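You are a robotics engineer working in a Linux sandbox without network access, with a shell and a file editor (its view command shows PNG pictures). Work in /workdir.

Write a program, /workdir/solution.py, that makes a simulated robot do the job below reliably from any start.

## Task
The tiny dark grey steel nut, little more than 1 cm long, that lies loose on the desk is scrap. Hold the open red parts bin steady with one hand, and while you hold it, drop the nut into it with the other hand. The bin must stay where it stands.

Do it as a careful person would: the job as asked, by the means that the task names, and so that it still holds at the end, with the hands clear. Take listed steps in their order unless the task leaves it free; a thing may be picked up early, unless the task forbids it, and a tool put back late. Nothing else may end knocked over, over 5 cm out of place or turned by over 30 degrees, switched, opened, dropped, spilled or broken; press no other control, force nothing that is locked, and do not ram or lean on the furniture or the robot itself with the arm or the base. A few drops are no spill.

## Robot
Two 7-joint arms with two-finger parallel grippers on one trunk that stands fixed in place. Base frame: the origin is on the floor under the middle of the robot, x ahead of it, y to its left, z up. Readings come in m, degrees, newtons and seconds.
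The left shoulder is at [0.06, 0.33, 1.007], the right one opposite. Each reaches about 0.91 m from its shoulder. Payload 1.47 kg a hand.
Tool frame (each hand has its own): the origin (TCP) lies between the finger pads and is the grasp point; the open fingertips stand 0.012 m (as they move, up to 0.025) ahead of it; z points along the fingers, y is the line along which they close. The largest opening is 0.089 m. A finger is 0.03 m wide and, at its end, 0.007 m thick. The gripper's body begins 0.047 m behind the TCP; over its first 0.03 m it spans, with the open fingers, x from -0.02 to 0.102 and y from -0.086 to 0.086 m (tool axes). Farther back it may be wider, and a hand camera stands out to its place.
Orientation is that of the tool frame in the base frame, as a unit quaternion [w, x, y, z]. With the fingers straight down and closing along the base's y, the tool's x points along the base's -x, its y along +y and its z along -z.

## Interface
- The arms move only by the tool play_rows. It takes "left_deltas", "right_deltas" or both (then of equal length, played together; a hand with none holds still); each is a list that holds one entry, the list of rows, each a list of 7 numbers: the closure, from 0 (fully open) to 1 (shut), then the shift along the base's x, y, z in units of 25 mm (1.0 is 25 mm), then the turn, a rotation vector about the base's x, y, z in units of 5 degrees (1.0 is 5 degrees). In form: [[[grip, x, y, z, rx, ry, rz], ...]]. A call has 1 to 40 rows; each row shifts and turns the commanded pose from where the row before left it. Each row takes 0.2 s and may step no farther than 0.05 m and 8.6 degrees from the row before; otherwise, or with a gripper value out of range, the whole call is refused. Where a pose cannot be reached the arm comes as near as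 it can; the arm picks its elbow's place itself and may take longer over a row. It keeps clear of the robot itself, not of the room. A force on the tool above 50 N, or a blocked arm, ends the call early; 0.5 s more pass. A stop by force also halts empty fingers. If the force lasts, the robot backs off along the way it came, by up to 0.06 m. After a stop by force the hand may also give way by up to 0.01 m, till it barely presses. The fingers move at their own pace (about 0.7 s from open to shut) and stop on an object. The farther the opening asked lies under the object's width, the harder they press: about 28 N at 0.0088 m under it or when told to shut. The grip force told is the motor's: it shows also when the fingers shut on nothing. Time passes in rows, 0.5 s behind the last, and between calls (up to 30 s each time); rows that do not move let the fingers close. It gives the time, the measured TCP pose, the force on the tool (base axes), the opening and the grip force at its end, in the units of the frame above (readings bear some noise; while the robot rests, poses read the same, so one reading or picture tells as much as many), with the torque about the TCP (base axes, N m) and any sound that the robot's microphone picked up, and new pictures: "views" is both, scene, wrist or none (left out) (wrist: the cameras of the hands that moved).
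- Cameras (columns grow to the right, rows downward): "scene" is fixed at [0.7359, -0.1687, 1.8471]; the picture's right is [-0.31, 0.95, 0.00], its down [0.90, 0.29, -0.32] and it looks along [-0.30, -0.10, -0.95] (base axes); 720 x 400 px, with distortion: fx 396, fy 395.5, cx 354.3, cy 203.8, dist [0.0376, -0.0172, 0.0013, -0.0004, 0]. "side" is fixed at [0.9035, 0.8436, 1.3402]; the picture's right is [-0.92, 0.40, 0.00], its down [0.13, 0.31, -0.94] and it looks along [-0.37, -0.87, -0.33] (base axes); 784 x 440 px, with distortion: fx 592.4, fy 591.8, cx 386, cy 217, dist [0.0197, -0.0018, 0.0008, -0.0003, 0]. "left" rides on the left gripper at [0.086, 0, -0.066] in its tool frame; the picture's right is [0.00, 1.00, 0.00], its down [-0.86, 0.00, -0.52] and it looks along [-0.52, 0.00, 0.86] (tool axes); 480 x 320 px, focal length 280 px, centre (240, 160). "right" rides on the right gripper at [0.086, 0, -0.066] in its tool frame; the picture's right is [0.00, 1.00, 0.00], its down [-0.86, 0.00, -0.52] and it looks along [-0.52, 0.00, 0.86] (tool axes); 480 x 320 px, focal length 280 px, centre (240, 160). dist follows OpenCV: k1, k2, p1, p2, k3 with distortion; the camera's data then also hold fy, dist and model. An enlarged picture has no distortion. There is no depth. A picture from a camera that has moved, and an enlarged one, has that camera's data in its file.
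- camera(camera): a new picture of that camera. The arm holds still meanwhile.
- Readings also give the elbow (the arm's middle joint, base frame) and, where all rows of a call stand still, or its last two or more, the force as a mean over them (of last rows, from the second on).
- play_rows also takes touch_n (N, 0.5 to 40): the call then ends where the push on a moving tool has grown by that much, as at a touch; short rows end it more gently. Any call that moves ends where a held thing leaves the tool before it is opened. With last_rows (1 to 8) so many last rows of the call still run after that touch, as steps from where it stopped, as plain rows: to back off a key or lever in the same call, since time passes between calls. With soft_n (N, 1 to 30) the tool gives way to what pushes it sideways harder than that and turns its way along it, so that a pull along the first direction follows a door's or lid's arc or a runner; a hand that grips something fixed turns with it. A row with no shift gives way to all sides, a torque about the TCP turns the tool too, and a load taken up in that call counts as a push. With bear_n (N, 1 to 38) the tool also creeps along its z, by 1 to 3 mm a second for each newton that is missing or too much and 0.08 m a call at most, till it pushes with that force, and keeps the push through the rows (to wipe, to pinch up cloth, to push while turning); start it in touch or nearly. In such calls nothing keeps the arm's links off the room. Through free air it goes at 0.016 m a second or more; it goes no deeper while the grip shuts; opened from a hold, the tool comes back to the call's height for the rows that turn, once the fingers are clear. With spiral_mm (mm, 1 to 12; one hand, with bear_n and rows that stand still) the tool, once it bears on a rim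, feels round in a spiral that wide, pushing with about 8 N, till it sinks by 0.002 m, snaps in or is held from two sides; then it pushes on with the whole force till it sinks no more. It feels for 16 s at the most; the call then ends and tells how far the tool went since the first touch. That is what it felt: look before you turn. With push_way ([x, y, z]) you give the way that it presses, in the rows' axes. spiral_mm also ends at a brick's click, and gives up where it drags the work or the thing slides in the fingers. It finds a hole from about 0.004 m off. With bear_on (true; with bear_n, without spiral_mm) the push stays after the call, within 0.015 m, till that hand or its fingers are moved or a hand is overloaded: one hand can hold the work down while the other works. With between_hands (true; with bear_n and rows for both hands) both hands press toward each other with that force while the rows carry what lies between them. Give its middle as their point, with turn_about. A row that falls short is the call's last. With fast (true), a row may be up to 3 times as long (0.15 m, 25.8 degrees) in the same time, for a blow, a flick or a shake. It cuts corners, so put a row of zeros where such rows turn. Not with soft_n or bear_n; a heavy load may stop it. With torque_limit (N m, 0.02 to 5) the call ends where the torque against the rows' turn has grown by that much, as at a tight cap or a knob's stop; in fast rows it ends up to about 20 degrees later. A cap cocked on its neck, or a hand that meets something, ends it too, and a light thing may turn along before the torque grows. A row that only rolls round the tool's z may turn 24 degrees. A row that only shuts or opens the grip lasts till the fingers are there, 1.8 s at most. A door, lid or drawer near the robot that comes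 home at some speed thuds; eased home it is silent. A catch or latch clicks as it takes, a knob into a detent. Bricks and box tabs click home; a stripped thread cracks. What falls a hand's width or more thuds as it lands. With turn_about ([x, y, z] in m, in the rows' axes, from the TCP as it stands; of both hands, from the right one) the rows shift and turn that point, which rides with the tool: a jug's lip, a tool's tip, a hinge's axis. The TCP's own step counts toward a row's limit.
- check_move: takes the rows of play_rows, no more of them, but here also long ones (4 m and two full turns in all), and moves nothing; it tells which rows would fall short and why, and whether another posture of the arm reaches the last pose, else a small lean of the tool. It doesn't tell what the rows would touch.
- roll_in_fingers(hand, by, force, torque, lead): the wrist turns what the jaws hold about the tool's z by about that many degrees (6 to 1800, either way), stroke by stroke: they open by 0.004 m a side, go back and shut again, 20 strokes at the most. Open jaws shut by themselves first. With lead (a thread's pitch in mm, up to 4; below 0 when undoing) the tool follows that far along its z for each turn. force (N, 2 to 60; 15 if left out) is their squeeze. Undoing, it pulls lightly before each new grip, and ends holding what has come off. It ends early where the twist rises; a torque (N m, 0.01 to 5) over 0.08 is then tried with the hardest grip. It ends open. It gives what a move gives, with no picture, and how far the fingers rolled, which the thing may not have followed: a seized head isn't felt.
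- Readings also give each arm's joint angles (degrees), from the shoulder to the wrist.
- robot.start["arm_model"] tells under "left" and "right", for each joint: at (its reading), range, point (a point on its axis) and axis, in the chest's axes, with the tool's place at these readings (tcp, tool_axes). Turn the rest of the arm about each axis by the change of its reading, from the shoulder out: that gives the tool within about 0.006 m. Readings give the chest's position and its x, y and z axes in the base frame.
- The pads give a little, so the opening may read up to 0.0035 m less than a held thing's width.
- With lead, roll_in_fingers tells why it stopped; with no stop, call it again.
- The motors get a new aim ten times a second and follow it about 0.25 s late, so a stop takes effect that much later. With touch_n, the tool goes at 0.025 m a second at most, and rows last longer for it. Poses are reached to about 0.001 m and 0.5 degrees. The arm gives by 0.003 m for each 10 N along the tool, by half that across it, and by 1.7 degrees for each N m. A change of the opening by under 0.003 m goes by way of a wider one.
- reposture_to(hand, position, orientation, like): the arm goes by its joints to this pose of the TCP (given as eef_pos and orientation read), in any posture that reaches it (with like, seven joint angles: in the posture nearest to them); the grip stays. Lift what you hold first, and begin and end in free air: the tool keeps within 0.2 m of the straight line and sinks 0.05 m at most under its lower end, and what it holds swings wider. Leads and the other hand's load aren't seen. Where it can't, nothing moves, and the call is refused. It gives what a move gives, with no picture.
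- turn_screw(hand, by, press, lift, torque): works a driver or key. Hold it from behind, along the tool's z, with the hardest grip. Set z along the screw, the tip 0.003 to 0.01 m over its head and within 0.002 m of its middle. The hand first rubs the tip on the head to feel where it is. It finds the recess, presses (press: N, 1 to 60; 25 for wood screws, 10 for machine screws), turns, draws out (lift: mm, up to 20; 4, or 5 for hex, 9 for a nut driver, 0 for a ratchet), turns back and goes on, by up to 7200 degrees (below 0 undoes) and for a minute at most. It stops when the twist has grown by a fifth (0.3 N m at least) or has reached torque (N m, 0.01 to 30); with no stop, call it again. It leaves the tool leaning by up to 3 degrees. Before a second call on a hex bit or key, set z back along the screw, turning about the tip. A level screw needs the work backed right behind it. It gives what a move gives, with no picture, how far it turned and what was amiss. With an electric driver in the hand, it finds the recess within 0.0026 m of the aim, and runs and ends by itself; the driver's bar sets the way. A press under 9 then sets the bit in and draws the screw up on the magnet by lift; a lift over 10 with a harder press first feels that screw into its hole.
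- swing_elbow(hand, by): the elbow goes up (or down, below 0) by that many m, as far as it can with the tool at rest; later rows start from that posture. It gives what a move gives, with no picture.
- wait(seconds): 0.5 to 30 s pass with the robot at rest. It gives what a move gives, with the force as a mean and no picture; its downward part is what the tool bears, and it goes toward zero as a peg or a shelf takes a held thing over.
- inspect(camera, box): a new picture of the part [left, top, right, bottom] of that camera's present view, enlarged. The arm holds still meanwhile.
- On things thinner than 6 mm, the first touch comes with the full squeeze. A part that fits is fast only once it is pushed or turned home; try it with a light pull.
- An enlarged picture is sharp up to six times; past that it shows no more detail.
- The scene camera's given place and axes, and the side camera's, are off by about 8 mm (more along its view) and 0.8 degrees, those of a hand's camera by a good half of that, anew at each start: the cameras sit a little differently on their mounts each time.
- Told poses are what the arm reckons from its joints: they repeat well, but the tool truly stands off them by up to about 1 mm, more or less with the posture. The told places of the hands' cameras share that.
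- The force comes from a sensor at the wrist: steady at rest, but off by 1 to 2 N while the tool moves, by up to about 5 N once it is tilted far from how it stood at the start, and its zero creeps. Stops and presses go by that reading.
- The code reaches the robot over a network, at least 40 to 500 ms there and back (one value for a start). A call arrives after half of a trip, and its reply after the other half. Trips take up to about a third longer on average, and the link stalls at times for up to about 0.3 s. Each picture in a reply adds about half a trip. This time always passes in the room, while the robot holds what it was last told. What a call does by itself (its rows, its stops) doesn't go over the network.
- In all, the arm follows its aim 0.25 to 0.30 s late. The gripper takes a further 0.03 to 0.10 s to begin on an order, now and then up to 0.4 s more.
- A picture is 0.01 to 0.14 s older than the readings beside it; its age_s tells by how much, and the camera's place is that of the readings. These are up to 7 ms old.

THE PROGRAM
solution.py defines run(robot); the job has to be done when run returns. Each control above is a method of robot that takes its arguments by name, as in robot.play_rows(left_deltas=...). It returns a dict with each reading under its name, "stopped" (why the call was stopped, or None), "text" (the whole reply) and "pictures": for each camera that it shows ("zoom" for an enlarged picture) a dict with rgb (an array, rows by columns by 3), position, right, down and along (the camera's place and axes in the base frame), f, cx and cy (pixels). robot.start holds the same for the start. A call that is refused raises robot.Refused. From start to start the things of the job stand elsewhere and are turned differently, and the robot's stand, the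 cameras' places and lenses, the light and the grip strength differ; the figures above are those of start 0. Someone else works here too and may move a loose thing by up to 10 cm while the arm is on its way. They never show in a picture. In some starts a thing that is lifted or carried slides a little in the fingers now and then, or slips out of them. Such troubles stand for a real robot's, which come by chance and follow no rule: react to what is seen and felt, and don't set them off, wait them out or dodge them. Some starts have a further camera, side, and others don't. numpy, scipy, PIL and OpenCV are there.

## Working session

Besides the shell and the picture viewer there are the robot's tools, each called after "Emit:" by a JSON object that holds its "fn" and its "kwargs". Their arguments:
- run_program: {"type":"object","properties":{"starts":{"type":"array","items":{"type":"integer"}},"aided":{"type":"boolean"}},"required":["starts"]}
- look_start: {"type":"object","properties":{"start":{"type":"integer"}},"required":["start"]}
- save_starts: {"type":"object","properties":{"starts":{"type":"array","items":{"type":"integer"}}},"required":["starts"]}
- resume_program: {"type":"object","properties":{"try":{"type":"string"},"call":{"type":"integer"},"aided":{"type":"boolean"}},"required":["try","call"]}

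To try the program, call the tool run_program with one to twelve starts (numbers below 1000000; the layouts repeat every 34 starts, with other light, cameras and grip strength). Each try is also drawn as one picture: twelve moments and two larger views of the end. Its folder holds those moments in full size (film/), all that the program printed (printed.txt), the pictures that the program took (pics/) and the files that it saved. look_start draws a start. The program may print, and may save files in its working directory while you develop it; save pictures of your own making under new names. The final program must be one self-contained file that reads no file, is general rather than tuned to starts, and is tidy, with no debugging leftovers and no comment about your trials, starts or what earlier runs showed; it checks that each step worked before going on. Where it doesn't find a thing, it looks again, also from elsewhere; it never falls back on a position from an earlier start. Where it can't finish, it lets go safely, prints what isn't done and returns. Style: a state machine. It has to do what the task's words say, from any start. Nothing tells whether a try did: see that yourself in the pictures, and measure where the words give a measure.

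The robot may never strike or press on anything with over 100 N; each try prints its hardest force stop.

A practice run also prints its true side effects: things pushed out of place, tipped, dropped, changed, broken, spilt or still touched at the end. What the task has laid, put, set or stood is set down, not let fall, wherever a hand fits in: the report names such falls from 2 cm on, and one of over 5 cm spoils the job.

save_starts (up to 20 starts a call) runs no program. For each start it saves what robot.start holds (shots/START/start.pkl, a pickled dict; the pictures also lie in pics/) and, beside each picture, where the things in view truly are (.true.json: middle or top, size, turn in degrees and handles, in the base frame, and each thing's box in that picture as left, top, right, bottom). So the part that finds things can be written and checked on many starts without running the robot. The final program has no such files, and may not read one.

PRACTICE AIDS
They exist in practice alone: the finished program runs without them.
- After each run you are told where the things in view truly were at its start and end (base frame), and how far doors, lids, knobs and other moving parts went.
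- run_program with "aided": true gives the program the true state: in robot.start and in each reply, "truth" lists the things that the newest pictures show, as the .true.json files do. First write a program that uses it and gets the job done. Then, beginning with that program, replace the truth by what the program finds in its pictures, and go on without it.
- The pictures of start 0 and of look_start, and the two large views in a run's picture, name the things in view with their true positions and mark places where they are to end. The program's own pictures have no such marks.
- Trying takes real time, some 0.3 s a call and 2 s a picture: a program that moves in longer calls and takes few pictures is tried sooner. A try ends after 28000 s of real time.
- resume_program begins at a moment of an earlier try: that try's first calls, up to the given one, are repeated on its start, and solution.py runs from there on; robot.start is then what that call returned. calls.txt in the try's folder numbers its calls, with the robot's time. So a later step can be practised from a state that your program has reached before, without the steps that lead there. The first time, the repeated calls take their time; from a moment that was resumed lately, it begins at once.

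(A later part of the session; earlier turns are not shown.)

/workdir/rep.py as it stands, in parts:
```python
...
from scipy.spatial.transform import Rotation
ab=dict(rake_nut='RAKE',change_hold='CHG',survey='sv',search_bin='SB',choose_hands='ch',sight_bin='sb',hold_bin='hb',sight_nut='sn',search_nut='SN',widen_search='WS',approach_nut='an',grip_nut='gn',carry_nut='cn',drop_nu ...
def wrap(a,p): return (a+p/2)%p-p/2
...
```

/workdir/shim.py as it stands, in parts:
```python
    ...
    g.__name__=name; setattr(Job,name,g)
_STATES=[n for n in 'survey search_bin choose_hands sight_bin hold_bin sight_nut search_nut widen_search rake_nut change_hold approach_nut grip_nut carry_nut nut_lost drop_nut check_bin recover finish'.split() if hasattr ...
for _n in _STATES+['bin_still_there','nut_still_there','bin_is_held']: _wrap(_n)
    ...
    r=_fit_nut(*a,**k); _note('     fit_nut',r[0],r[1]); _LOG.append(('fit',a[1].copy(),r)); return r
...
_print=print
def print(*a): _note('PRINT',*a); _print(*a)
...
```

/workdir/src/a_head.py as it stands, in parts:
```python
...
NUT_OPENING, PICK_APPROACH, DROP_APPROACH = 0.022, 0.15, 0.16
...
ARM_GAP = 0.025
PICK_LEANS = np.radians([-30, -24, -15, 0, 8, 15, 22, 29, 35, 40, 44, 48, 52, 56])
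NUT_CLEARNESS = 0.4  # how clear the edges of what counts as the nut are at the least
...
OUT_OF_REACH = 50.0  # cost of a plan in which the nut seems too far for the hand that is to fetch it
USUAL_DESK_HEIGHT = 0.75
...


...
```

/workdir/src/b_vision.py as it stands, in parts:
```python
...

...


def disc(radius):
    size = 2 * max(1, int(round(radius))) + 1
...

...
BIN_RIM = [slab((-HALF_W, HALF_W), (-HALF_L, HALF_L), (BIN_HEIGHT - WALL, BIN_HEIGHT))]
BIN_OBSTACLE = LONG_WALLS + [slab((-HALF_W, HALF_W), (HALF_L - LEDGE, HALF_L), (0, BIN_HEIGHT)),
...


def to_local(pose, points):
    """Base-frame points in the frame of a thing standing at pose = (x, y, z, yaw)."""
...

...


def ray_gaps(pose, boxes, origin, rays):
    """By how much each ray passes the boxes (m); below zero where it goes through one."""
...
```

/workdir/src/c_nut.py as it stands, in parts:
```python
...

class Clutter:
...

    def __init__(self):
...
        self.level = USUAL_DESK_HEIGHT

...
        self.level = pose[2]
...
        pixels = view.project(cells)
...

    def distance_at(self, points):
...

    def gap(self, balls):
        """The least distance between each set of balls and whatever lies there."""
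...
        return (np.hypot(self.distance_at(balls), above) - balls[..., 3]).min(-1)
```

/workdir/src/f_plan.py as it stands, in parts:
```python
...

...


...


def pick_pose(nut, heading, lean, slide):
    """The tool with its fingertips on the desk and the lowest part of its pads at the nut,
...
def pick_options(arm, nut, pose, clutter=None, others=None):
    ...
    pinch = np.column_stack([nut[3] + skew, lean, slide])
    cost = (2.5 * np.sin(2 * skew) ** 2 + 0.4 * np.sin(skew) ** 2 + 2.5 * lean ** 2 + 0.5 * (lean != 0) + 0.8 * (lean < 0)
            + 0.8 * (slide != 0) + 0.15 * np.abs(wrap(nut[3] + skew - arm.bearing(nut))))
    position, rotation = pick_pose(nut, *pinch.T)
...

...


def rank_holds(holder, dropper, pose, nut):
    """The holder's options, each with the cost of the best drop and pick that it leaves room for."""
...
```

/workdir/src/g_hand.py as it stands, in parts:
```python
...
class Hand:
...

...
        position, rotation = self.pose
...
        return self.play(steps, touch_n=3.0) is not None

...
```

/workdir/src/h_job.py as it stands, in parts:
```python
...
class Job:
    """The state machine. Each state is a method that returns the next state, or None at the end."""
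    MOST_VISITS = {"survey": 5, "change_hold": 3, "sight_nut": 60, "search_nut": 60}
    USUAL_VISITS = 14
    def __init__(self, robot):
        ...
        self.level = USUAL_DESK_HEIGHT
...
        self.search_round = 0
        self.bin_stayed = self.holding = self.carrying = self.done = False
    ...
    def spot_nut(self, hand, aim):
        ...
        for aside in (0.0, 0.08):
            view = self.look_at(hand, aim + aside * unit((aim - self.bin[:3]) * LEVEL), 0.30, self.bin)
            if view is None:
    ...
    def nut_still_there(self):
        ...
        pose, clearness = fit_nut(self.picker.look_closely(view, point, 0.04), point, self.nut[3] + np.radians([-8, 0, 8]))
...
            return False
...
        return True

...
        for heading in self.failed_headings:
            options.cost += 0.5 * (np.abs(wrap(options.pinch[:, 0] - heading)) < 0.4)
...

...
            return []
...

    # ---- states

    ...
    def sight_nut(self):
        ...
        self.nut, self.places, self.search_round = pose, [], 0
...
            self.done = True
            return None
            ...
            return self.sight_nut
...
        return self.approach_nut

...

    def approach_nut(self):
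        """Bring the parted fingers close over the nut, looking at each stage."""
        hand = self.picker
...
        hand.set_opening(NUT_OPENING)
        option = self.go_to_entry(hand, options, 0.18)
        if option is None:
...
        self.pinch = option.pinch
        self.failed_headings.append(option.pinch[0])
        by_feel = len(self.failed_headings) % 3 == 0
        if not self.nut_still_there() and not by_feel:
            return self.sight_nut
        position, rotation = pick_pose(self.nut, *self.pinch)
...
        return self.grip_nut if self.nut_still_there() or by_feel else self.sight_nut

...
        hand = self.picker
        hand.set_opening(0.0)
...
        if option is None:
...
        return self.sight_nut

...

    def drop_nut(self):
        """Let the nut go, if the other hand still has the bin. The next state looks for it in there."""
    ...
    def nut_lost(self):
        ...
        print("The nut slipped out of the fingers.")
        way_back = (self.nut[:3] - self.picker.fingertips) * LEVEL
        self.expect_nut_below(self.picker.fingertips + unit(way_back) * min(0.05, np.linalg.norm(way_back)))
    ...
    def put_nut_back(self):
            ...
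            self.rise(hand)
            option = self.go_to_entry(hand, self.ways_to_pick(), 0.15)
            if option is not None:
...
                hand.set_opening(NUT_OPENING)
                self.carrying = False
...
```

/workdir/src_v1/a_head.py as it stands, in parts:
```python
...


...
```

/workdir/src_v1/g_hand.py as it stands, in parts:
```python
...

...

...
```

View /workdir/pics/a.png

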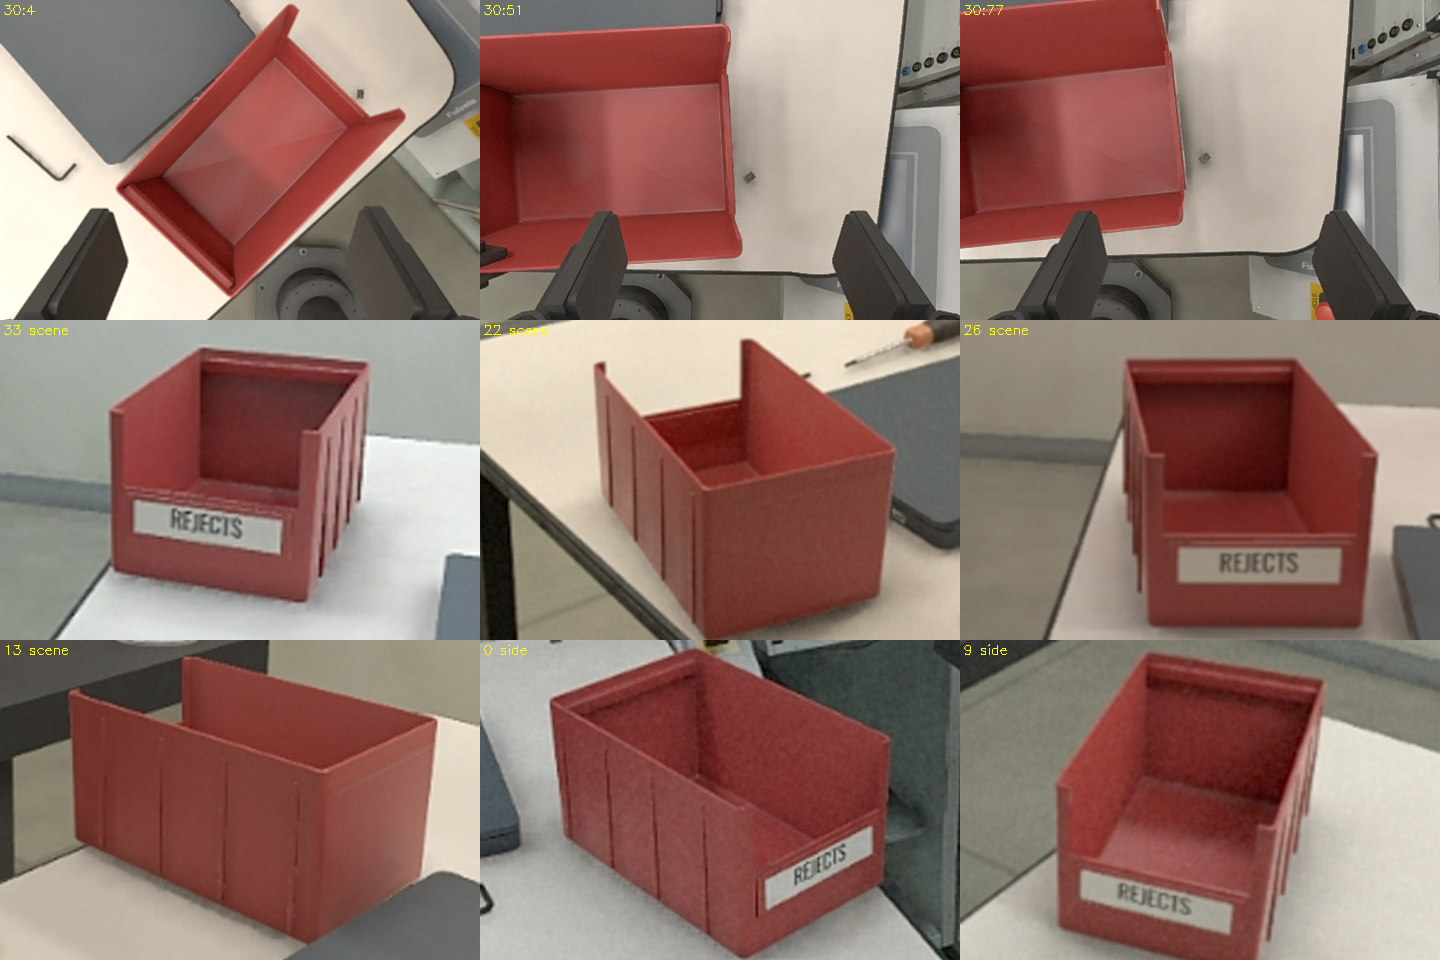

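```bash
cd /workdir && python3 - <<'E'
s=open('src/b_vision.py').read()
a=s.index('BIN_OBSTACLE = '); b=s.index('def to_local')
s=s[:a]+'''BIN_OBSTACLE = LONG_WALLS + [slab((-HALF_W, HALF_W), (HALF_L - LEDGE, HALF_L), (0, BIN_HEIGHT)),
                             slab((-HALF_W, HALF_W), (-HALF_L, LEDGE - HALF_L), (0, BIN_FRONT + WALL)),
                             slab((-HALF_W, LEDGE - HALF_W), (-HALF_L, LEDGE - HALF_L), (0, BIN_HEIGHT)),
                             slab((HALF_W - LEDGE, HALF_W), (-HALF_L, LEDGE - HALF_L), (0, BIN_HEIGHT))]


'''+s[b:]
s=s.replace('''def ray_gaps(''','''def away_from_bin(pose, points):
    """How far points lie outside the bin's footprint, and the level direction away from it."""
    local = to_local(pose, points) * LEVEL
    offset = local - np.clip(local, (-HALF_W, -HALF_L, 0), (HALF_W, HALF_L, 0))
    return np.linalg.norm(offset, axis=-1), unit(offset) @ yaw_matrix(pose[3]).T


def ray_gaps(''')
s=s.replace('''def disc(radius)''','''def meeting_point(lines, height):
    """The point nearest to all sight lines (camera, point seen), held loosely to the height."""
    weights = [np.diag(UP) / 0.003 ** 2]
    for camera, point in lines:
        ray = point - camera
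        weights.append((np.eye(3) - np.outer(unit(ray), unit(ray))) / (0.004 ** 2 * ray @ ray))
    points = [height * UP] + [point for _, point in lines]
    return np.linalg.solve(sum(weights), sum(weight @ point for weight, point in zip(weights, points)))


def disc(radius)''')
open('src/b_vision.py','w').write(s)

s=open('src/a_head.py').read()
s=s.replace("UP = np.array([0.0, 0.0, 1.0])\n","UP, LEVEL = np.array([0.0, 0.0, 1.0]), np.array([1.0, 1.0, 0.0])\n")
s=s.replace("ARM_GAP = 0.025\n","HOVER = 0.015  # height of the fingertips from which they feel their way down\nBESIDE_BIN = 0.06  # a nut nearer to the bin than this may have to be raked out\nARM_GAP = 0.025\n")
open('src/a_head.py','w').write(s)

s=open('src/c_nut.py').read()
a=s.index('class Clutter')
s=s[:a]+'''class Clutter:
    """A map of where the desk ends or has something on it, apart from the bin and the nut."""
    CELL, HEIGHT = 0.0025, 0.035
    CORNER, SHAPE = np.array([0.1, -0.9]), (720, 480)

    def __init__(self):
        self.seen, self.bare = np.zeros(self.SHAPE, bool), np.zeros(self.SHAPE, bool)
        self.distance = np.ones(self.SHAPE, np.float32)
        self.level = USUAL_DESK_HEIGHT

    def add(self, view, pose, centre):
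        """Enter what a view of the bin or the nut, at that centre, shows. Unseen cells count as their nearest seen one."""
        self.level = pose[2]
        places = self.CORNER + np.indices(self.SHAPE)[::-1].transpose(1, 2, 0) * self.CELL
        cells = np.dstack([places, np.full(self.SHAPE, self.level)])
        pixels = view.project(cells)
        seen = view.inside(pixels, 3) & (sample(ndimage.binary_dilation(view.hidden, iterations=4), pixels) == 0)
        seen &= np.linalg.norm(cells - centre, axis=-1) < 0.45
        seen[seen] = ray_gaps(pose, BIN_HULL, view.origin, unit(cells[seen] - view.origin)) > 0.012
        bare = (sample(desk_mask(view, centre), pixels) > 0.5) | (np.linalg.norm(cells - centre, axis=-1) < 0.011)
        self.bare[seen] = ndimage.binary_closing(bare | ~seen, iterations=1, border_value=1)[seen]
        self.seen |= seen
        nearest = ndimage.distance_transform_edt(~self.seen, return_distances=False, return_indices=True)
        self.distance = ndimage.distance_transform_edt(self.bare[tuple(nearest)]).astype(np.float32) * self.CELL

    def distance_at(self, points):
        return sample(self.distance, (points[..., :2] - self.CORNER) / self.CELL)

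    def gap(self, balls):
        """The least distance between each set of balls and whatever lies there."""
        above = np.maximum(balls[..., 2] - self.level - self.HEIGHT, 0)
        return (np.hypot(self.distance_at(balls), above) - balls[..., 3]).min(-1)
'''
open('src/c_nut.py','w').write(s)

s=open('src/f_plan.py').read()
s=s.replace("0.5 * (lean != 0) + 0.8 * (slide != 0)\n            + ","0.5 * (lean != 0) + 0.8 * (lean < 0)\n            + 0.8 * (slide != 0) + ")
s=s.replace('''def pick_pose(''','''def fall_risk(points, pose, clutter, shoulder):
    """How hard it would be to fetch the nut again from below each of these points."""
    distance, away = away_from_bin(pose, points)
    at_wall = distance < 0.035
    facing = np.sum(away * unit((shoulder - points) * LEVEL), -1)
    room = clutter.distance_at(points + 0.04 * away * at_wall[..., None])
    return (distance > 0) * (at_wall * (3 - 2 * facing) + shortfall(room, 0.04) * (1 + 3 * at_wall))


def carry_options(arm, joints, drops, pose, clutter, others):
    """The drops, each by way of several gates outside the bin's walls, and by none. Their
    cost includes the way there, which should lead over bare desk and squarely across a wall."""
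    gates = [(side * (HALF_W + BESIDE_BIN), along, 0) for side in (-1, 1) for along in (-0.08, 0, 0.08)]
    gates += [(across, side * (HALF_L + BESIDE_BIN), 0) for side in (-1, 1) for across in (-0.04, 0, 0.04)]
    which, gate = combinations(range(len(drops)), range(len(gates) + 1)).astype(int)
    options = drops[which]
    ahead = tip_ahead(NUT_WIDTH) * options.rotation[..., 2]
    over = options.backed(DROP_APPROACH) + ahead
    outside = to_base(pose, gates)[gate - 1] * LEVEL + over * UP
    start = np.where((gate > 0)[:, None], outside, over)
    options.entry, reached = arm.inverse(start - ahead, options.rotation)
    shares = np.linspace(0, 1, 50)[:, None]
    positions, rotations = arm.forward((joints + shares * (options.entry - joints)[:, None]).reshape(-1, 7))[:2]
    arcs = (positions + tip_ahead(NUT_WIDTH) * rotations[..., 2]).reshape(len(options), -1, 3)
    for way, weight in ((arcs, 25), (start[:, None] + shares * (over - start)[:, None], 12)):
        lengths = np.linalg.norm(np.diff(way, axis=1), axis=-1)
        options.cost = options.cost + np.sum(lengths * (1 + weight * fall_risk(way[:, 1:], pose, clutter, arm.shoulder)), 1)
    options.cost += 0.25 * np.abs(options.entry - joints).max(1)
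    return options[reached].clear_of_arm(arm, NUT_OPENING, others).best_first()


def pick_pose(''')
s=s.replace('''def rank_holds(''','''def rake_options(arm, nut, pose, clutter, others):
    """Poses with the shut fingers tilted toward the bin's wall and their low edge over the desk, as
    far behind the nut as the wall allows. "further" is how far they may feel their way on toward it."""
    away = away_from_bin(pose, nut[:3])[1]
    side, lean, bank = combinations((-1, 1), np.radians([-25, -12, 0, 12, 25, 35]), np.radians([32, 38, 45]))
    rotation = orientation(np.arctan2(away[1], away[0]) + side * np.pi / 2, lean, side * bank)
    edge = np.column_stack([-0.009 * np.sign(lean), -0.007 * side, np.full(len(side), tip_ahead(0))])
    position = nut[:3] + HOVER * UP - (rotation @ edge[..., None])[..., 0]
    balls = np.concatenate([finger_balls(0), palm_balls(0)])
    room = gap_to_bin(place_balls(balls, position + BESIDE_BIN * away - HOVER * UP, rotation), pose) - BESIDE_BIN
    behind = np.minimum(room - 0.006, 0.010)
    options = Options(position=position - behind[:, None] * away, rotation=rotation, further=np.minimum(0.010 - behind, 0.010),
                      cost=200 * (0.010 - behind) + 4 * lean ** 2)
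    lowered = place_balls(balls, options.position - HOVER * UP + 0.02 * away, rotation)
    palm = lowered[:, len(finger_balls(0)):]
    options.cost += 6 * shortfall(clutter.gap(lowered) + 0.004, 0.016)
    options = options[((palm[..., 2] - palm[..., 3]).min(1) > nut[2] + 0.006) & (behind > -0.016)]
    return options.within_reach(arm, PICK_APPROACH).clear_of_arm(arm, 0.0, others).best_first()


def rank_holds(''')
open('src/f_plan.py','w').write(s)

s=open('src/g_hand.py').read()
s=s.replace('''    def feel_down(self, depth):
        """Go down slowly until something is felt. Returns whether something was."""
        position, rotation = self.pose
        steps = self.steps_along(self.line_to(position - depth * UP, rotation), 0.006, eased=False)
''','''    def feel(self, shift):
        """Go that way slowly until something is felt. Returns whether something was."""
        position, rotation = self.pose
        steps = self.steps_along(self.line_to(position + shift, rotation), 0.006, eased=False)
''')
open('src/g_hand.py','w').write(s)

s=open('src/h_job.py').read()
s=s.replace('''        self.bin = self.nut = self.clutter = self.grip = self.pinch = self.fell_at = None
        self.sightings, self.places, self.failed_headings = [], [], []
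''','''        self.bin = self.nut = self.grip = self.pinch = self.fell_at = None
        self.clutter = Clutter()
        self.sightings, self.sight_lines, self.places, self.failed_headings = [], [], [], []
''')
s=s.replace("aim + aside * hand.pose[1][:, 1] * [1, 1, 0], 0.30","aim + aside * unit((aim - self.bin[:3]) * LEVEL), 0.30")
s=s.replace('''        if clearness > 0.75 * NUT_CLEARNESS:
            self.nut = pose
        return self.nut is pose
''','''        if clearness < 0.75 * NUT_CLEARNESS:
            return False
        self.sight_lines.append((view.origin, pose[:3]))
        self.nut = np.append(meeting_point(self.sight_lines, self.sight_lines[0][1][2]), pose[3])
        return True

    def ways_to_pick(self):
        """The grips of the nut, best first; those like one that has failed come later."""
        on_desk = self.nut[2] < self.level + 0.006
        options = pick_options(self.picker.arm, self.nut, self.bin, self.clutter if on_desk else None, self.holder.balls())
        for heading in self.failed_headings:
            options.cost += 0.5 * (np.abs(wrap(options.pinch[:, 0] - heading)) < 0.4)
        return options.best_first()
''')
s=s.replace('''        self.level = pose[2]
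        return self.hold_bin
''','''        self.level = pose[2]
        self.clutter.add(view, pose, pose[:3])
        return self.hold_bin
''')
s=s.replace("        if over_bin(self.bin, pose[:3]):\n","        if over_bin(self.bin, pose[:3], -0.002):\n")
s=s.replace('''        self.clutter = Clutter(view, desk_mask(view, aim), pose[:3]) if pose[2] < self.level + 0.004 else None
''','''        self.clutter.add(view, self.bin, pose[:3])
        self.sight_lines = [(view.origin, pose[:3])]
''')
a=s.index('    def approach_nut'); b=s.index('    def drop_nut')
s=s[:a]+'''    def approach_nut(self):
        """Bring the parted fingers close over the nut, looking at each stage."""
        hand = self.picker
        options = self.ways_to_pick()
        if min(options.cost, default=np.inf) > POOR_GRIP and len(self.ways_to_rake()):
            return self.rake_nut
        hand.set_opening(NUT_OPENING)
        option = self.go_to_entry(hand, options, 0.18)
        if option is None:
            return self.change_hold
        self.pinch = option.pinch
        self.failed_headings.append(option.pinch[0])
        by_feel = len(self.failed_headings) % 3 == 0
        if not self.nut_still_there() and not by_feel:
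            return self.sight_nut
        position, rotation = pick_pose(self.nut, *self.pinch)
        hand.move(position - 0.025 * rotation[:, 2] + HOVER * UP, rotation)
        return self.grip_nut if self.nut_still_there() or by_feel else self.sight_nut

    def rake_nut(self):
        """The nut lies too near the bin for a good grip: draw it out with the shut fingertips."""
        hand = self.picker
        hand.set_opening(0.0)
        option = self.go_to_entry(hand, self.ways_to_rake(), 0.18)
        if option is None:
            return self.change_hold
        distance, away = away_from_bin(self.bin, self.nut[:3])
        stroke = np.arange(0.01, BESIDE_BIN + 0.011 - distance, 0.005)[:, None] * away
        stroke = stroke[np.cumprod(self.clutter.distance_at(self.nut[:3] + stroke) > 0.025).sum() - 1]
        hand.move(option.backed(0.04), option.rotation)
        hand.move(option.position, option.rotation, speed=0.025, touch_n=4.0)
        if hand.feel(-option.further * away):
            hand.move(hand.pose[0] + 0.001 * away)
        if hand.feel(-2 * HOVER * UP):
            hand.move(hand.pose[0] - 0.0007 * UP)
            hand.move(hand.pose[0] + stroke, speed=0.025)
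            self.nut[:3] += stroke
        return self.sight_nut

    def change_hold(self):
        """The picking hand can't get at the nut: free both hands and share the work out anew."""
        self.rise(self.picker)
        self.let_go_of_bin()
        self.park(self.holder)
        return self.choose_hands

    def grip_nut(self):
        """Go down around the nut until the fingertips touch what it lies on, shut them and lift."""
        hand = self.picker
        position, rotation = pick_pose(self.nut, *self.pinch)
        hand.move(position + HOVER * UP, rotation, speed=0.025, touch_n=4.0)
        if not hand.feel(-2 * HOVER * UP):
            return self.sight_nut
        hand.set_opening(0.0)
        if not self.nut_is_held():
            hand.set_opening(NUT_OPENING)
            return self.sight_nut
        self.carrying, self.failed_headings = True, []
        hand.move(hand.pose[0] + 0.01 * UP, speed=0.03)
        hand.back_off(PICK_APPROACH - 0.01, speed=0.10)
        return self.carry_nut

    def carry_nut(self):
        """Take the nut up to the held bin, slowly across its wall and down toward its floor."""
        hand, others = self.picker, self.holder.balls()
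        if not self.nut_is_held():
            return self.nut_lost
        drops = drop_options(hand.arm, self.bin).clear_of_arm(hand.arm, NUT_OPENING, others)
        option = None
        if len(drops) and self.bin_is_held():
            drops.cost += 0.1 * np.abs(drops.entry - hand.joints).max(1)
            options = carry_options(hand.arm, hand.joints, drops.best_first(24), self.bin, self.clutter, others)
            option = self.go_to_entry(hand, options, 0.15)
        if option is None:
            self.let_go_of_bin()
            return self.sight_bin
        for position, pace in ((option.backed(DROP_APPROACH), {"speed": 0.06}), (option.position, {"speed": 0.025, "touch_n": 6.0})):
            if not self.nut_is_held():
                return self.nut_lost
            hand.move(position, option.rotation, **pace)
        return self.drop_nut

'''+s[b:]
s=s.replace('''        return options.best_first()

    # ---- states''','''        return options.best_first()

    def ways_to_rake(self):
        if away_from_bin(self.bin, self.nut[:3])[0] > BESIDE_BIN - 0.01 or self.visits.get("rake_nut", 0) > MOST_RAKES:
            return []
        return rake_options(self.picker.arm, self.nut, self.bin, self.clutter, self.holder.balls())

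    # ---- states''')
s=s.replace("(self.nut[:3] - self.picker.fingertips) * [1, 1, 0]","(self.nut[:3] - self.picker.fingertips) * LEVEL")
s=s.replace("pick_options(hand.arm, self.nut, self.bin, self.clutter), 0.15)","self.ways_to_pick(), 0.15)").replace('''                hand.move(option.position + 0.015 * UP, option.rotation)
                hand.feel_down(0.025)
''','''                hand.move(option.position + HOVER * UP, option.rotation)
                hand.feel(-2 * HOVER * UP)
''')
s=s.replace('MOST_VISITS = {"survey": 5, ','MOST_VISITS = {"survey": 5, "change_hold": 3, ')
open('src/h_job.py','w').write(s)
s=open('src/a_head.py').read()
s=s.replace("OUT_OF_REACH = 50.0","POOR_GRIP, MOST_RAKES = 4.0, 5  # cost of a grip above which the nut is raked out first, and how often\nOUT_OF_REACH = 50.0")
open('src/a_head.py','w').write(s)
s=open('shim.py').read()
s=s.replace("widen_search approach_nut","widen_search rake_nut change_hold approach_nut")
s=s.replace("_print=print","""_go=Job.go_to_entry
def _go2(self,hand,options,speed):
    j0=hand.joints; o=_go(self,hand,options,speed)
    _LOG.append(('option',hand.side,j0,None if o is None else dict(o.__dict__),self.clutter.distance.astype(np.float16)))
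    _note('   option',len(options),None if o is None else float(o.cost)); return o
Job.go_to_entry=_go2
_print=print""")
open('shim.py','w').write(s)
s=open('rep.py').read()
s=s.replace("ab=dict(","ab=dict(rake_nut='RAKE',change_hold='CHG',")
open('rep.py','w').write(s)
E
./build.sh dbg
cat > t_rake.py <<'E'
import dev,json,time,numpy as np
g=dev.load('abcdef'); L=json.load(open('layouts.json'))
st=dev.start(1); arm=g['Arm'](st,'right'); cl=g['Clutter']()
for yaw,xy in ((3,(0.625,-0.209)),(174,(.66,.13)),(96,(.585,-.228)),(125,(.62,.096))):
    b=np.array([*xy,.75,np.radians(yaw)])
    for name,loc,n in (('front',(0.0,-.1175),(0,-1)),('frontside',(0.04,-.1175),(0,-1)),('back',(0,.1175),(0,1)),('+x',(.075,0),(1,0)),('-x',(-.075,0),(-1,0))):
        w=g['yaw_matrix'](b[3])@[*n,0]
        if w[1]>0.5: continue
        o=[]
        for d in (0.005,0.010,0.02,0.03,0.04,0.05,0.06):
            nut=np.append(g['to_base'](b,[loc[0]+d*n[0],loc[1]+d*n[1],0]),0.4)
            p=g['pick_options'](arm,nut,b); r=g['rake_options'](arm,nut,b,cl,None)
            o.append(f"{d*1000:.0f}:"+(f"p{p.cost[0]:.1f}" if len(p) else '')+(f"r{r.cost[0]:.1f}" if len(r) else ''))
        print(yaw,name,np.round(w[:2],1),*o)
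E
python3 t_rake.py
```

```text
1551 solution.py
3 front [ 0.1 -1. ] 5:r2.1 10:r1.1 20:p3.7r0.1 30:p2.5r0.1 40:p1.5r0.1 50:p0.9r0.1 60:p0.6r0.1
3 frontside [ 0.1 -1. ] 5:r2.1 10:r1.1 20:p5.1r0.1 30:p3.0r0.1 40:p1.8r0.1 50:p1.3r0.1 60:p0.7r0.1
3 +x [1.  0.1] 5: 10: 20: 30:p6.1 40:p5.4 50:p6.4 60:p6.6
3 -x [-1.  -0.1] 5:r3.4 10:r2.4 20:p4.6r1.1 30:p2.5r1.1 40:p2.9r1.1 50:p2.7r1.1 60:p2.2r1.2
174 back [-0.1 -1. ] 5:r2.3 10:r1.3 20:r0.2 30:p4.6r0.2 40:p3.3r0.2 50:p2.4r0.2 60:p1.5r0.2
174 +x [-1.   0.1] 5:r2.3 10:r1.3 20:r0.2 30:p3.3r0.2 40:p3.2r0.2 50:p2.3r0.2 60:p1.9r0.2
174 -x [ 1.  -0.1] 5: 10: 20: 30: 40: 50: 60:
96 front [1.  0.1] 5: 10: 20:p2.9 30:p1.7 40:p1.0 50:p0.3 60:p0.8
96 frontside [1.  0.1] 5: 10: 20: 30:p3.5 40:p2.7 50:p3.6 60:p2.8
96 back [-1.  -0.1] 5:r3.9 10:r2.9 20:r1.7 30:p3.5r1.7 40:p3.3r1.7 50:p3.1r1.7 60:p2.2r1.7
96 -x [ 0.1 -1. ] 5:r2.1 10:r1.1 20:r0.1 30:p2.9r0.1 40:p3.1r0.1 50:p2.4r0.1 60:p2.1r0.1
125 back [-0.8 -0.6] 5:r2.0 10:r1.0 20:r0.0 30:p3.4r0.0 40:p2.8r0.0 50:p2.4r0.0 60:p2.1r0.0
125 -x [ 0.6 -0.8] 5:r3.0 10:r2.0 20:r0.3 30:p3.9r0.4 40:p3.3r0.5 50:p2.7r0.6 60:p2.5r1.0
```

```bash
cd /workdir && ls && cat build.sh && cat shim.py && wc -l src/*.py
```

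```text
build.sh
dev.py
evalfit.py
layouts.json
loglib.py
pics
rep.py
runs
shim.py
shots
solution.py
src
src_v1
start0
t_bin.py
t_fit.py
t_rake.py
t_speck.py
#!/bin/bash
cd /workdir; cat src/*.py > solution.py
[ -n "$1" ] && cat shim.py >> solution.py
[ -n "$2" ] && cat $2 >> solution.py
python3 -c "import solution"; wc -l solution.py


# ---- development shim
import pickle as _p, time as _t, traceback as _tb
_LOG=[]
class _Spy:
    def __init__(s,r): s._r=r; s.start=r.start; s.Refused=r.Refused; s.clock=0
    def __getattr__(s,n):
        f=getattr(s._r,n)
        def g(**k):
            try: r=f(**k)
            except s.Refused as e:
                _LOG.append(('refused',n,k,str(e))); raise
            s.clock=r.get('clock',s.clock)
            _LOG.append(('call',n,k,r)); return r
        return g
_lines=[]
def _note(*a):
    t=' '.join(str(np.round(x,4).tolist()) if isinstance(x,(np.ndarray,float)) else str(x) for x in a); _lines.append(t); _LOG.append(('note',t))
def _wrap(name):
    f=getattr(Job,name)
    def g(self,*a,**k):
        if name in _STATES: _note(f'>> {name} t={self.robot.clock} call={sum(x[0]=="call" for x in _LOG)}')
        r=f(self,*a,**k)
        if name not in _STATES: _note('  ',name,r, self.bin if 'bin' in name else self.nut)
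        _LOG.append(('state',name,dict(bin=None if self.bin is None else self.bin.copy(),nut=None if self.nut is None else self.nut.copy(),holder=self.holder.side,pinch=self.pinch,grip=self.grip,cams={h.side:(h.camera.shift,h.camera.roll) for h in self.hands})))
        return r
    g.__name__=name; setattr(Job,name,g)
_STATES=[n for n in 'survey search_bin choose_hands sight_bin hold_bin sight_nut search_nut widen_search rake_nut change_hold approach_nut grip_nut carry_nut nut_lost drop_nut check_bin recover finish'.split() if hasattr(Job,n)]
for _n in _STATES+['bin_still_there','nut_still_there','bin_is_held']: _wrap(_n)
_fit_nut=fit_nut
def fit_nut(*a,**k):
    r=_fit_nut(*a,**k); _note('     fit_nut',r[0],r[1]); _LOG.append(('fit',a[1].copy(),r)); return r
_go=Job.go_to_entry
def _go2(self,hand,options,speed):
    j0=hand.joints; o=_go(self,hand,options,speed)
    _LOG.append(('option',hand.side,j0,None if o is None else dict(o.__dict__),self.clutter.distance.astype(np.float16)))
    _note('   option',len(options),None if o is None else float(o.cost)); return o
Job.go_to_entry=_go2
_print=print
def print(*a): _note('PRINT',*a); _print(*a)
def run(robot):
    try:
        job=Job(_Spy(robot))
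        if '_tweak' in globals(): _tweak(job)
        job.run()
    except Exception:
        _note(_tb.format_exc()); _print(_tb.format_exc()[-600:])
    _p.dump((robot.start,_LOG),open('log.pkl','wb')); open('trace.txt','w').write('\n'.join(_lines)+'\n')
   57 src/a_head.py
  215 src/b_vision.py
  181 src/c_nut.py
   92 src/d_camera.py
  150 src/e_arm.py
  195 src/f_plan.py
  149 src/g_hand.py
  463 src/h_job.py
 1502 total
```

```bash
cd /workdir && cat src/a_head.py src/b_vision.py
```

```text
"""Hold the red parts bin with one hand and drop the loose steel nut into it with the other."""
import itertools

import cv2
import numpy as np
from scipy import ndimage
from scipy.optimize import least_squares, minimize
from scipy.spatial.distance import cdist
from scipy.spatial.transform import Rotation

# The bin (m). Its frame: x across, y from the low front wall to the back wall, z up from the desk.
BIN_WIDTH, BIN_LENGTH, BIN_HEIGHT = 0.150, 0.235, 0.125
BIN_FRONT = 0.065
WALL = 0.003
LEDGE = 0.013
BETWEEN_RIBS = (-0.06, 0.0, 0.06)

# The nut (m): a block with a round boss on top.
NUT_LENGTH, NUT_WIDTH, NUT_HEIGHT = 0.012, 0.008, 0.006
NUT_BLOCK = 0.004
NUT_RESTING = ((NUT_LENGTH, NUT_WIDTH, NUT_BLOCK), (NUT_LENGTH, NUT_BLOCK, NUT_WIDTH), (NUT_WIDTH, NUT_BLOCK, NUT_LENGTH))

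# The hand (m, tool frame).
CAMERA_PLACE = np.array([0.086, 0.0, -0.066])
CAMERA_AXIS = np.array([-0.517, 0.0, 0.856])
FINGER_HALF_WIDTH = 0.015
FULL_OPENING = 0.089
WRIST_LENGTH = 0.247  # from the TCP back to the wrist, along the tool
JOINT_MARGIN = np.radians(10)

# How the job is done (m).
HOLD_OPENING, HOLD_DEPTH, HOLD_APPROACH = 0.040, 0.022, 0.07
NUT_OPENING, PICK_APPROACH, DROP_APPROACH = 0.022, 0.15, 0.16
HOVER = 0.015  # height of the fingertips from which they feel their way down
BESIDE_BIN = 0.06  # a nut nearer to the bin than this may have to be raked out
ARM_GAP = 0.025
PICK_LEANS = np.radians([-30, -24, -15, 0, 8, 15, 22, 29, 35, 40, 44, 48, 52, 56])
NUT_CLEARNESS = 0.4  # how clear the edges of what counts as the nut are at the least
POOR_GRIP, MOST_RAKES = 4.0, 5  # cost of a grip above which the nut is raked out first, and how often
OUT_OF_REACH = 50.0  # cost of a plan in which the nut seems too far for the hand that is to fetch it
USUAL_DESK_HEIGHT = 0.75
UP, LEVEL = np.array([0.0, 0.0, 1.0]), np.array([1.0, 1.0, 0.0])


def unit(v):
    return v / np.maximum(np.linalg.norm(v, axis=-1, keepdims=True), 1e-12)


def yaw_matrix(yaw):
    c, s = np.cos(yaw), np.sin(yaw)
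    return np.array([[c, -s, 0], [s, c, 0], [0, 0, 1]])


def wrap(angle, period=2 * np.pi):
    return (angle + period / 2) % period - period / 2


# ---------------------------------------------------------------- pictures

class View:
    """One picture with its camera's geometry. Pixel coordinates are array indices."""

    def __init__(self, picture):
        self.rgb = np.asarray(picture["rgb"])[..., :3].astype(np.float32)
        self.origin = np.array(picture["position"], float)
        self.axes = np.array([picture["right"], picture["down"], picture["along"]], float)
        self.f = np.array([picture["f"], picture.get("fy", picture["f"])], float)
        self.centre = np.array([picture["cx"], picture["cy"]], float) - 0.5
        self.dist = np.array(picture.get("dist", np.zeros(5)), float)
        self.height, self.width = self.rgb.shape[:2]
        self.hidden = np.zeros((self.height, self.width), bool)

    def _distort(self, xy):
        k1, k2, p1, p2, k3 = self.dist
        x, y = xy[..., 0], xy[..., 1]
        r2 = np.minimum(x * x + y * y, 2.0)
        radial = 1 + r2 * (k1 + r2 * (k2 + r2 * k3))
        return np.stack([x * radial + 2 * p1 * x * y + p2 * (r2 + 2 * x * x),
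                         y * radial + p1 * (r2 + 2 * y * y) + 2 * p2 * x * y], -1)

    def project(self, points):
        local = (np.asarray(points, float) - self.origin) @ self.axes.T
        xy = np.clip(local[..., :2] / np.maximum(local[..., 2:], 1e-6), -5, 5)
        return self._distort(xy) * self.f + self.centre

    def rays(self, pixels):
        seen = (np.asarray(pixels, float) - self.centre) / self.f
        xy = seen.copy()
        for _ in range(5):
            xy += seen - self._distort(xy)
        return unit(np.concatenate([xy, np.ones_like(xy[..., :1])], -1) @ self.axes)

    def on_level(self, pixels, z):
        """Where the pixels' rays meet the level plane at height z."""
        rays = self.rays(pixels)
        return self.origin + rays * (z - self.origin[2]) / np.minimum(rays[..., 2:], -1e-3)

    def inside(self, pixels, margin=0):
        u, v = pixels[..., 0], pixels[..., 1]
        return (u >= margin) & (v >= margin) & (u <= self.width - 1 - margin) & (v <= self.height - 1 - margin)

    def pixels(self):
        return np.stack(np.meshgrid(np.arange(self.width), np.arange(self.height)), -1)

    def hide(self, balls):
        """Mark what lies behind these balls (x, y, z, radius) as hidden."""
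        rays = self.rays(self.pixels())
        for *centre, radius in balls:
            offset = centre - self.origin
            self.hidden |= rays @ offset > np.sqrt(max(offset @ offset - radius ** 2, 0))


def sample(image, pixels):
    """Bilinear samples of an image at an array of (column, row)."""
    places = np.asarray(pixels, np.float32).reshape(len(pixels), -1, 2)
    values = cv2.remap(np.asarray(image, np.float32), places, None, cv2.INTER_LINEAR, borderMode=cv2.BORDER_REPLICATE)
    return values.reshape(pixels.shape[:-1] + image.shape[2:])


def meeting_point(lines, height):
    """The point nearest to all sight lines (camera, point seen), held loosely to the height."""
    weights = [np.diag(UP) / 0.003 ** 2]
    for camera, point in lines:
        ray = point - camera
        weights.append((np.eye(3) - np.outer(unit(ray), unit(ray))) / (0.004 ** 2 * ray @ ray))
    points = [height * UP] + [point for _, point in lines]
    return np.linalg.solve(sum(weights), sum(weight @ point for weight, point in zip(weights, points)))


def disc(radius):
    size = 2 * max(1, int(round(radius))) + 1
    return cv2.getStructuringElement(cv2.MORPH_ELLIPSE, (size, size))


def largest_part(mask):
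    labels, count = ndimage.label(mask)
    if count == 0:
        return mask
    return labels == 1 + np.argmax(np.bincount(labels.ravel())[1:])


# ---------------------------------------------------------------- the bin

def slab(x, y, z):
    """A box from its three (low, high) ranges, as (middle, half size)."""
    ranges = np.array([x, y, z], float)
    return ranges.mean(1), (ranges[:, 1] - ranges[:, 0]) / 2


EDGE_INSET = 0.7  # pixels by which the red patch's edge pixels lie inside the true outline
HALF_W, HALF_L = BIN_WIDTH / 2, BIN_LENGTH / 2
BIN_HULL = [slab((-HALF_W, HALF_W), (-HALF_L, HALF_L), (0, BIN_HEIGHT))]
LONG_WALLS = [slab((-HALF_W, WALL - HALF_W), (-HALF_L, HALF_L), (0, BIN_HEIGHT)),
              slab((HALF_W - WALL, HALF_W), (-HALF_L, HALF_L), (0, BIN_HEIGHT))]
BIN_OUTLINE = LONG_WALLS + [slab((-HALF_W, HALF_W), (HALF_L - WALL, HALF_L), (0, BIN_HEIGHT)),
                            slab((-HALF_W, HALF_W), (-HALF_L, HALF_L), (0, BIN_FRONT))]
BIN_RIM = [slab((-HALF_W, HALF_W), (-HALF_L, HALF_L), (BIN_HEIGHT - WALL, BIN_HEIGHT))]
BIN_OBSTACLE = LONG_WALLS + [slab((-HALF_W, HALF_W), (HALF_L - LEDGE, HALF_L), (0, BIN_HEIGHT)),
                             slab((-HALF_W, HALF_W), (-HALF_L, LEDGE - HALF_L), (0, BIN_FRONT + WALL)),
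                             slab((-HALF_W, LEDGE - HALF_W), (-HALF_L, LEDGE - HALF_L), (0, BIN_HEIGHT)),
                             slab((HALF_W - LEDGE, HALF_W), (-HALF_L, LEDGE - HALF_L), (0, BIN_HEIGHT))]


def to_local(pose, points):
    """Base-frame points in the frame of a thing standing at pose = (x, y, z, yaw)."""
    return (points - pose[:3]) @ yaw_matrix(pose[3])


def to_base(pose, points):
    return np.asarray(points, float) @ yaw_matrix(pose[3]).T + pose[:3]


def over_bin(pose, points, margin=0.0):
    return (np.abs(to_local(pose, points)[..., :2]) < (HALF_W + margin, HALF_L + margin)).all(-1)


def away_from_bin(pose, points):
    """How far points lie outside the bin's footprint, and the level direction away from it."""
    local = to_local(pose, points) * LEVEL
    offset = local - np.clip(local, (-HALF_W, -HALF_L, 0), (HALF_W, HALF_L, 0))
    return np.linalg.norm(offset, axis=-1), unit(offset) @ yaw_matrix(pose[3]).T


def ray_gaps(pose, boxes, origin, rays):
    """By how much each ray passes the boxes (m); below zero where it goes through one."""
    start, rays = to_local(pose, origin), rays @ yaw_matrix(pose[3])
    normals = unit(np.cross(rays[:, None], np.eye(3)))
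    gaps = [(np.abs(normals @ (start - middle)) - np.abs(normals) @ half).max(1) for middle, half in boxes]
    return np.min(gaps, 0)


def red_mask(view):
    r, g, b = np.moveaxis(cv2.GaussianBlur(view.rgb, (0, 0), 0.7), -1, 0)
    red = (r - np.maximum(g, b) > 0.28 * r + 3) & (g - b < 0.16 * r + 3)
    return cv2.morphologyEx(red.astype(np.uint8), cv2.MORPH_OPEN, disc(1)) > 0


class BinSighting:
    """The red patch in one view, against which poses of the bin are tried."""

    def __init__(self, view):
        self.view = view
        red = red_mask(view) & ~view.hidden
        joined = cv2.dilate(red.astype(np.uint8), disc(2)) > 0
        self.mask = ndimage.binary_fill_holes(red & largest_part(joined | view.hidden))
        self.area = int(self.mask.sum())
        self.usable = self.area >= 300
        if not self.usable:
            return
        rows, columns = np.nonzero(self.mask)
        self.middle = np.array([columns.mean(), rows.mean()])
        contours = cv2.findContours(self.mask.astype(np.uint8), cv2.RETR_EXTERNAL, cv2.CHAIN_APPROX_NONE)[0]
        edge = np.concatenate([c[:, 0] for c in contours])
        hull = cv2.fillConvexPoly(np.zeros(red.shape, np.uint8), cv2.convexHull(edge), 1) > 0
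        bays = ndimage.binary_opening(hull & ~self.mask & ~view.hidden, iterations=2)
        cut_label = ndimage.binary_propagation(bays & ~view.inside(view.pixels(), 12), mask=bays)
        doubtful = ndimage.binary_dilation(view.hidden | cut_label, iterations=4)
        edge = edge[view.inside(edge, 2) & ~doubtful[edge[:, 1], edge[:, 0]]]
        self.edge = view.rays(edge[::max(1, len(edge) // 400)])
        self.usable = len(edge) >= 40
        pad = 0.4 * np.sqrt(self.area)
        u, v = np.meshgrid(np.linspace(max(columns.min() - pad, 0), min(columns.max() + pad, view.width - 1), 48),
                           np.linspace(max(rows.min() - pad, 0), min(rows.max() + pad, view.height - 1), 40))
        grid = np.stack([u.ravel(), v.ravel()], -1).round().astype(int)
        grid = grid[~view.hidden[grid[:, 1], grid[:, 0]]]
        self.grid, self.grid_red = view.rays(grid), self.mask[grid[:, 1], grid[:, 0]]

    def overlap(self, pose):
        inside = ray_gaps(pose, BIN_OUTLINE, self.view.origin, self.grid) < 0
        return (inside & self.grid_red).sum() / max(1, (inside | self.grid_red).sum())

    def misfit(self, pose, boxes=BIN_OUTLINE):
        """How far each edge pixel lies off the bin's outline, or off its rim (a wall seen at a
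        grazing angle mirrors the desk and doesn't look red), in units of the view's precision."""
        pixel = np.linalg.norm(pose[:3] + UP * BIN_HEIGHT * 0.8 - self.view.origin) / self.view.f[0]
        outline, rim = (ray_gaps(pose, shape, self.view.origin, self.edge) + EDGE_INSET * pixel
                        for shape in (boxes, BIN_RIM))
        return np.where(np.abs(rim) < np.abs(outline), rim, outline) / max(pixel, 0.0008)

    def agrees(self, pose):
        return self.usable and self.overlap(pose) > 0.7 and np.mean(np.abs(self.misfit(pose)) < 6) > 0.55

    def locate(self, level, level_sigma):
        """The best pose of the bin in this view alone, and its overlap with the red patch."""
        if not self.usable:
            return None, 0.0
        middle = self.view.on_level(self.middle, level + BIN_HEIGHT * 0.55)
        seeds = [fit_bin([self], np.array([middle[0], middle[1], level, yaw]), level_sigma, (15.0, 5.0), BIN_HULL)
                 for yaw in np.arange(6) * np.pi / 6]
        seeds.sort(key=self.overlap, reverse=True)
        fits = [fit_bin([self], np.array([x, y, level, yaw + flip]), level_sigma)
                for x, y, _, yaw in seeds[:2] for flip in (0, np.pi)]
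        best = max(fits, key=self.quality)
        return best, self.overlap(best)

    def quality(self, pose):
        return self.overlap(pose) + 0.2 * np.mean(np.abs(self.misfit(pose)) < 1.5)


def fit_bin(sightings, guess, level_sigma, scales=(8.0, 2.5, 0.8), boxes=BIN_OUTLINE):
    """The pose near the guess that suits all sightings, its height held to the guess's within level_sigma."""
    def residuals(pose, scale):
        parts = [[(pose[2] - guess[2]) / level_sigma]]
        for sighting in sightings:
            off = sighting.misfit(pose, boxes)
            parts.append(np.sign(off) * scale * np.sqrt(np.log1p((off / scale) ** 2) * 25 / len(off)))
        return np.concatenate(parts)

    pose = guess
    for scale in scales:
        pose = least_squares(residuals, pose, args=(scale,), x_scale=[0.01, 0.01, 0.01, 0.1], max_nfev=25).x
    return pose
```

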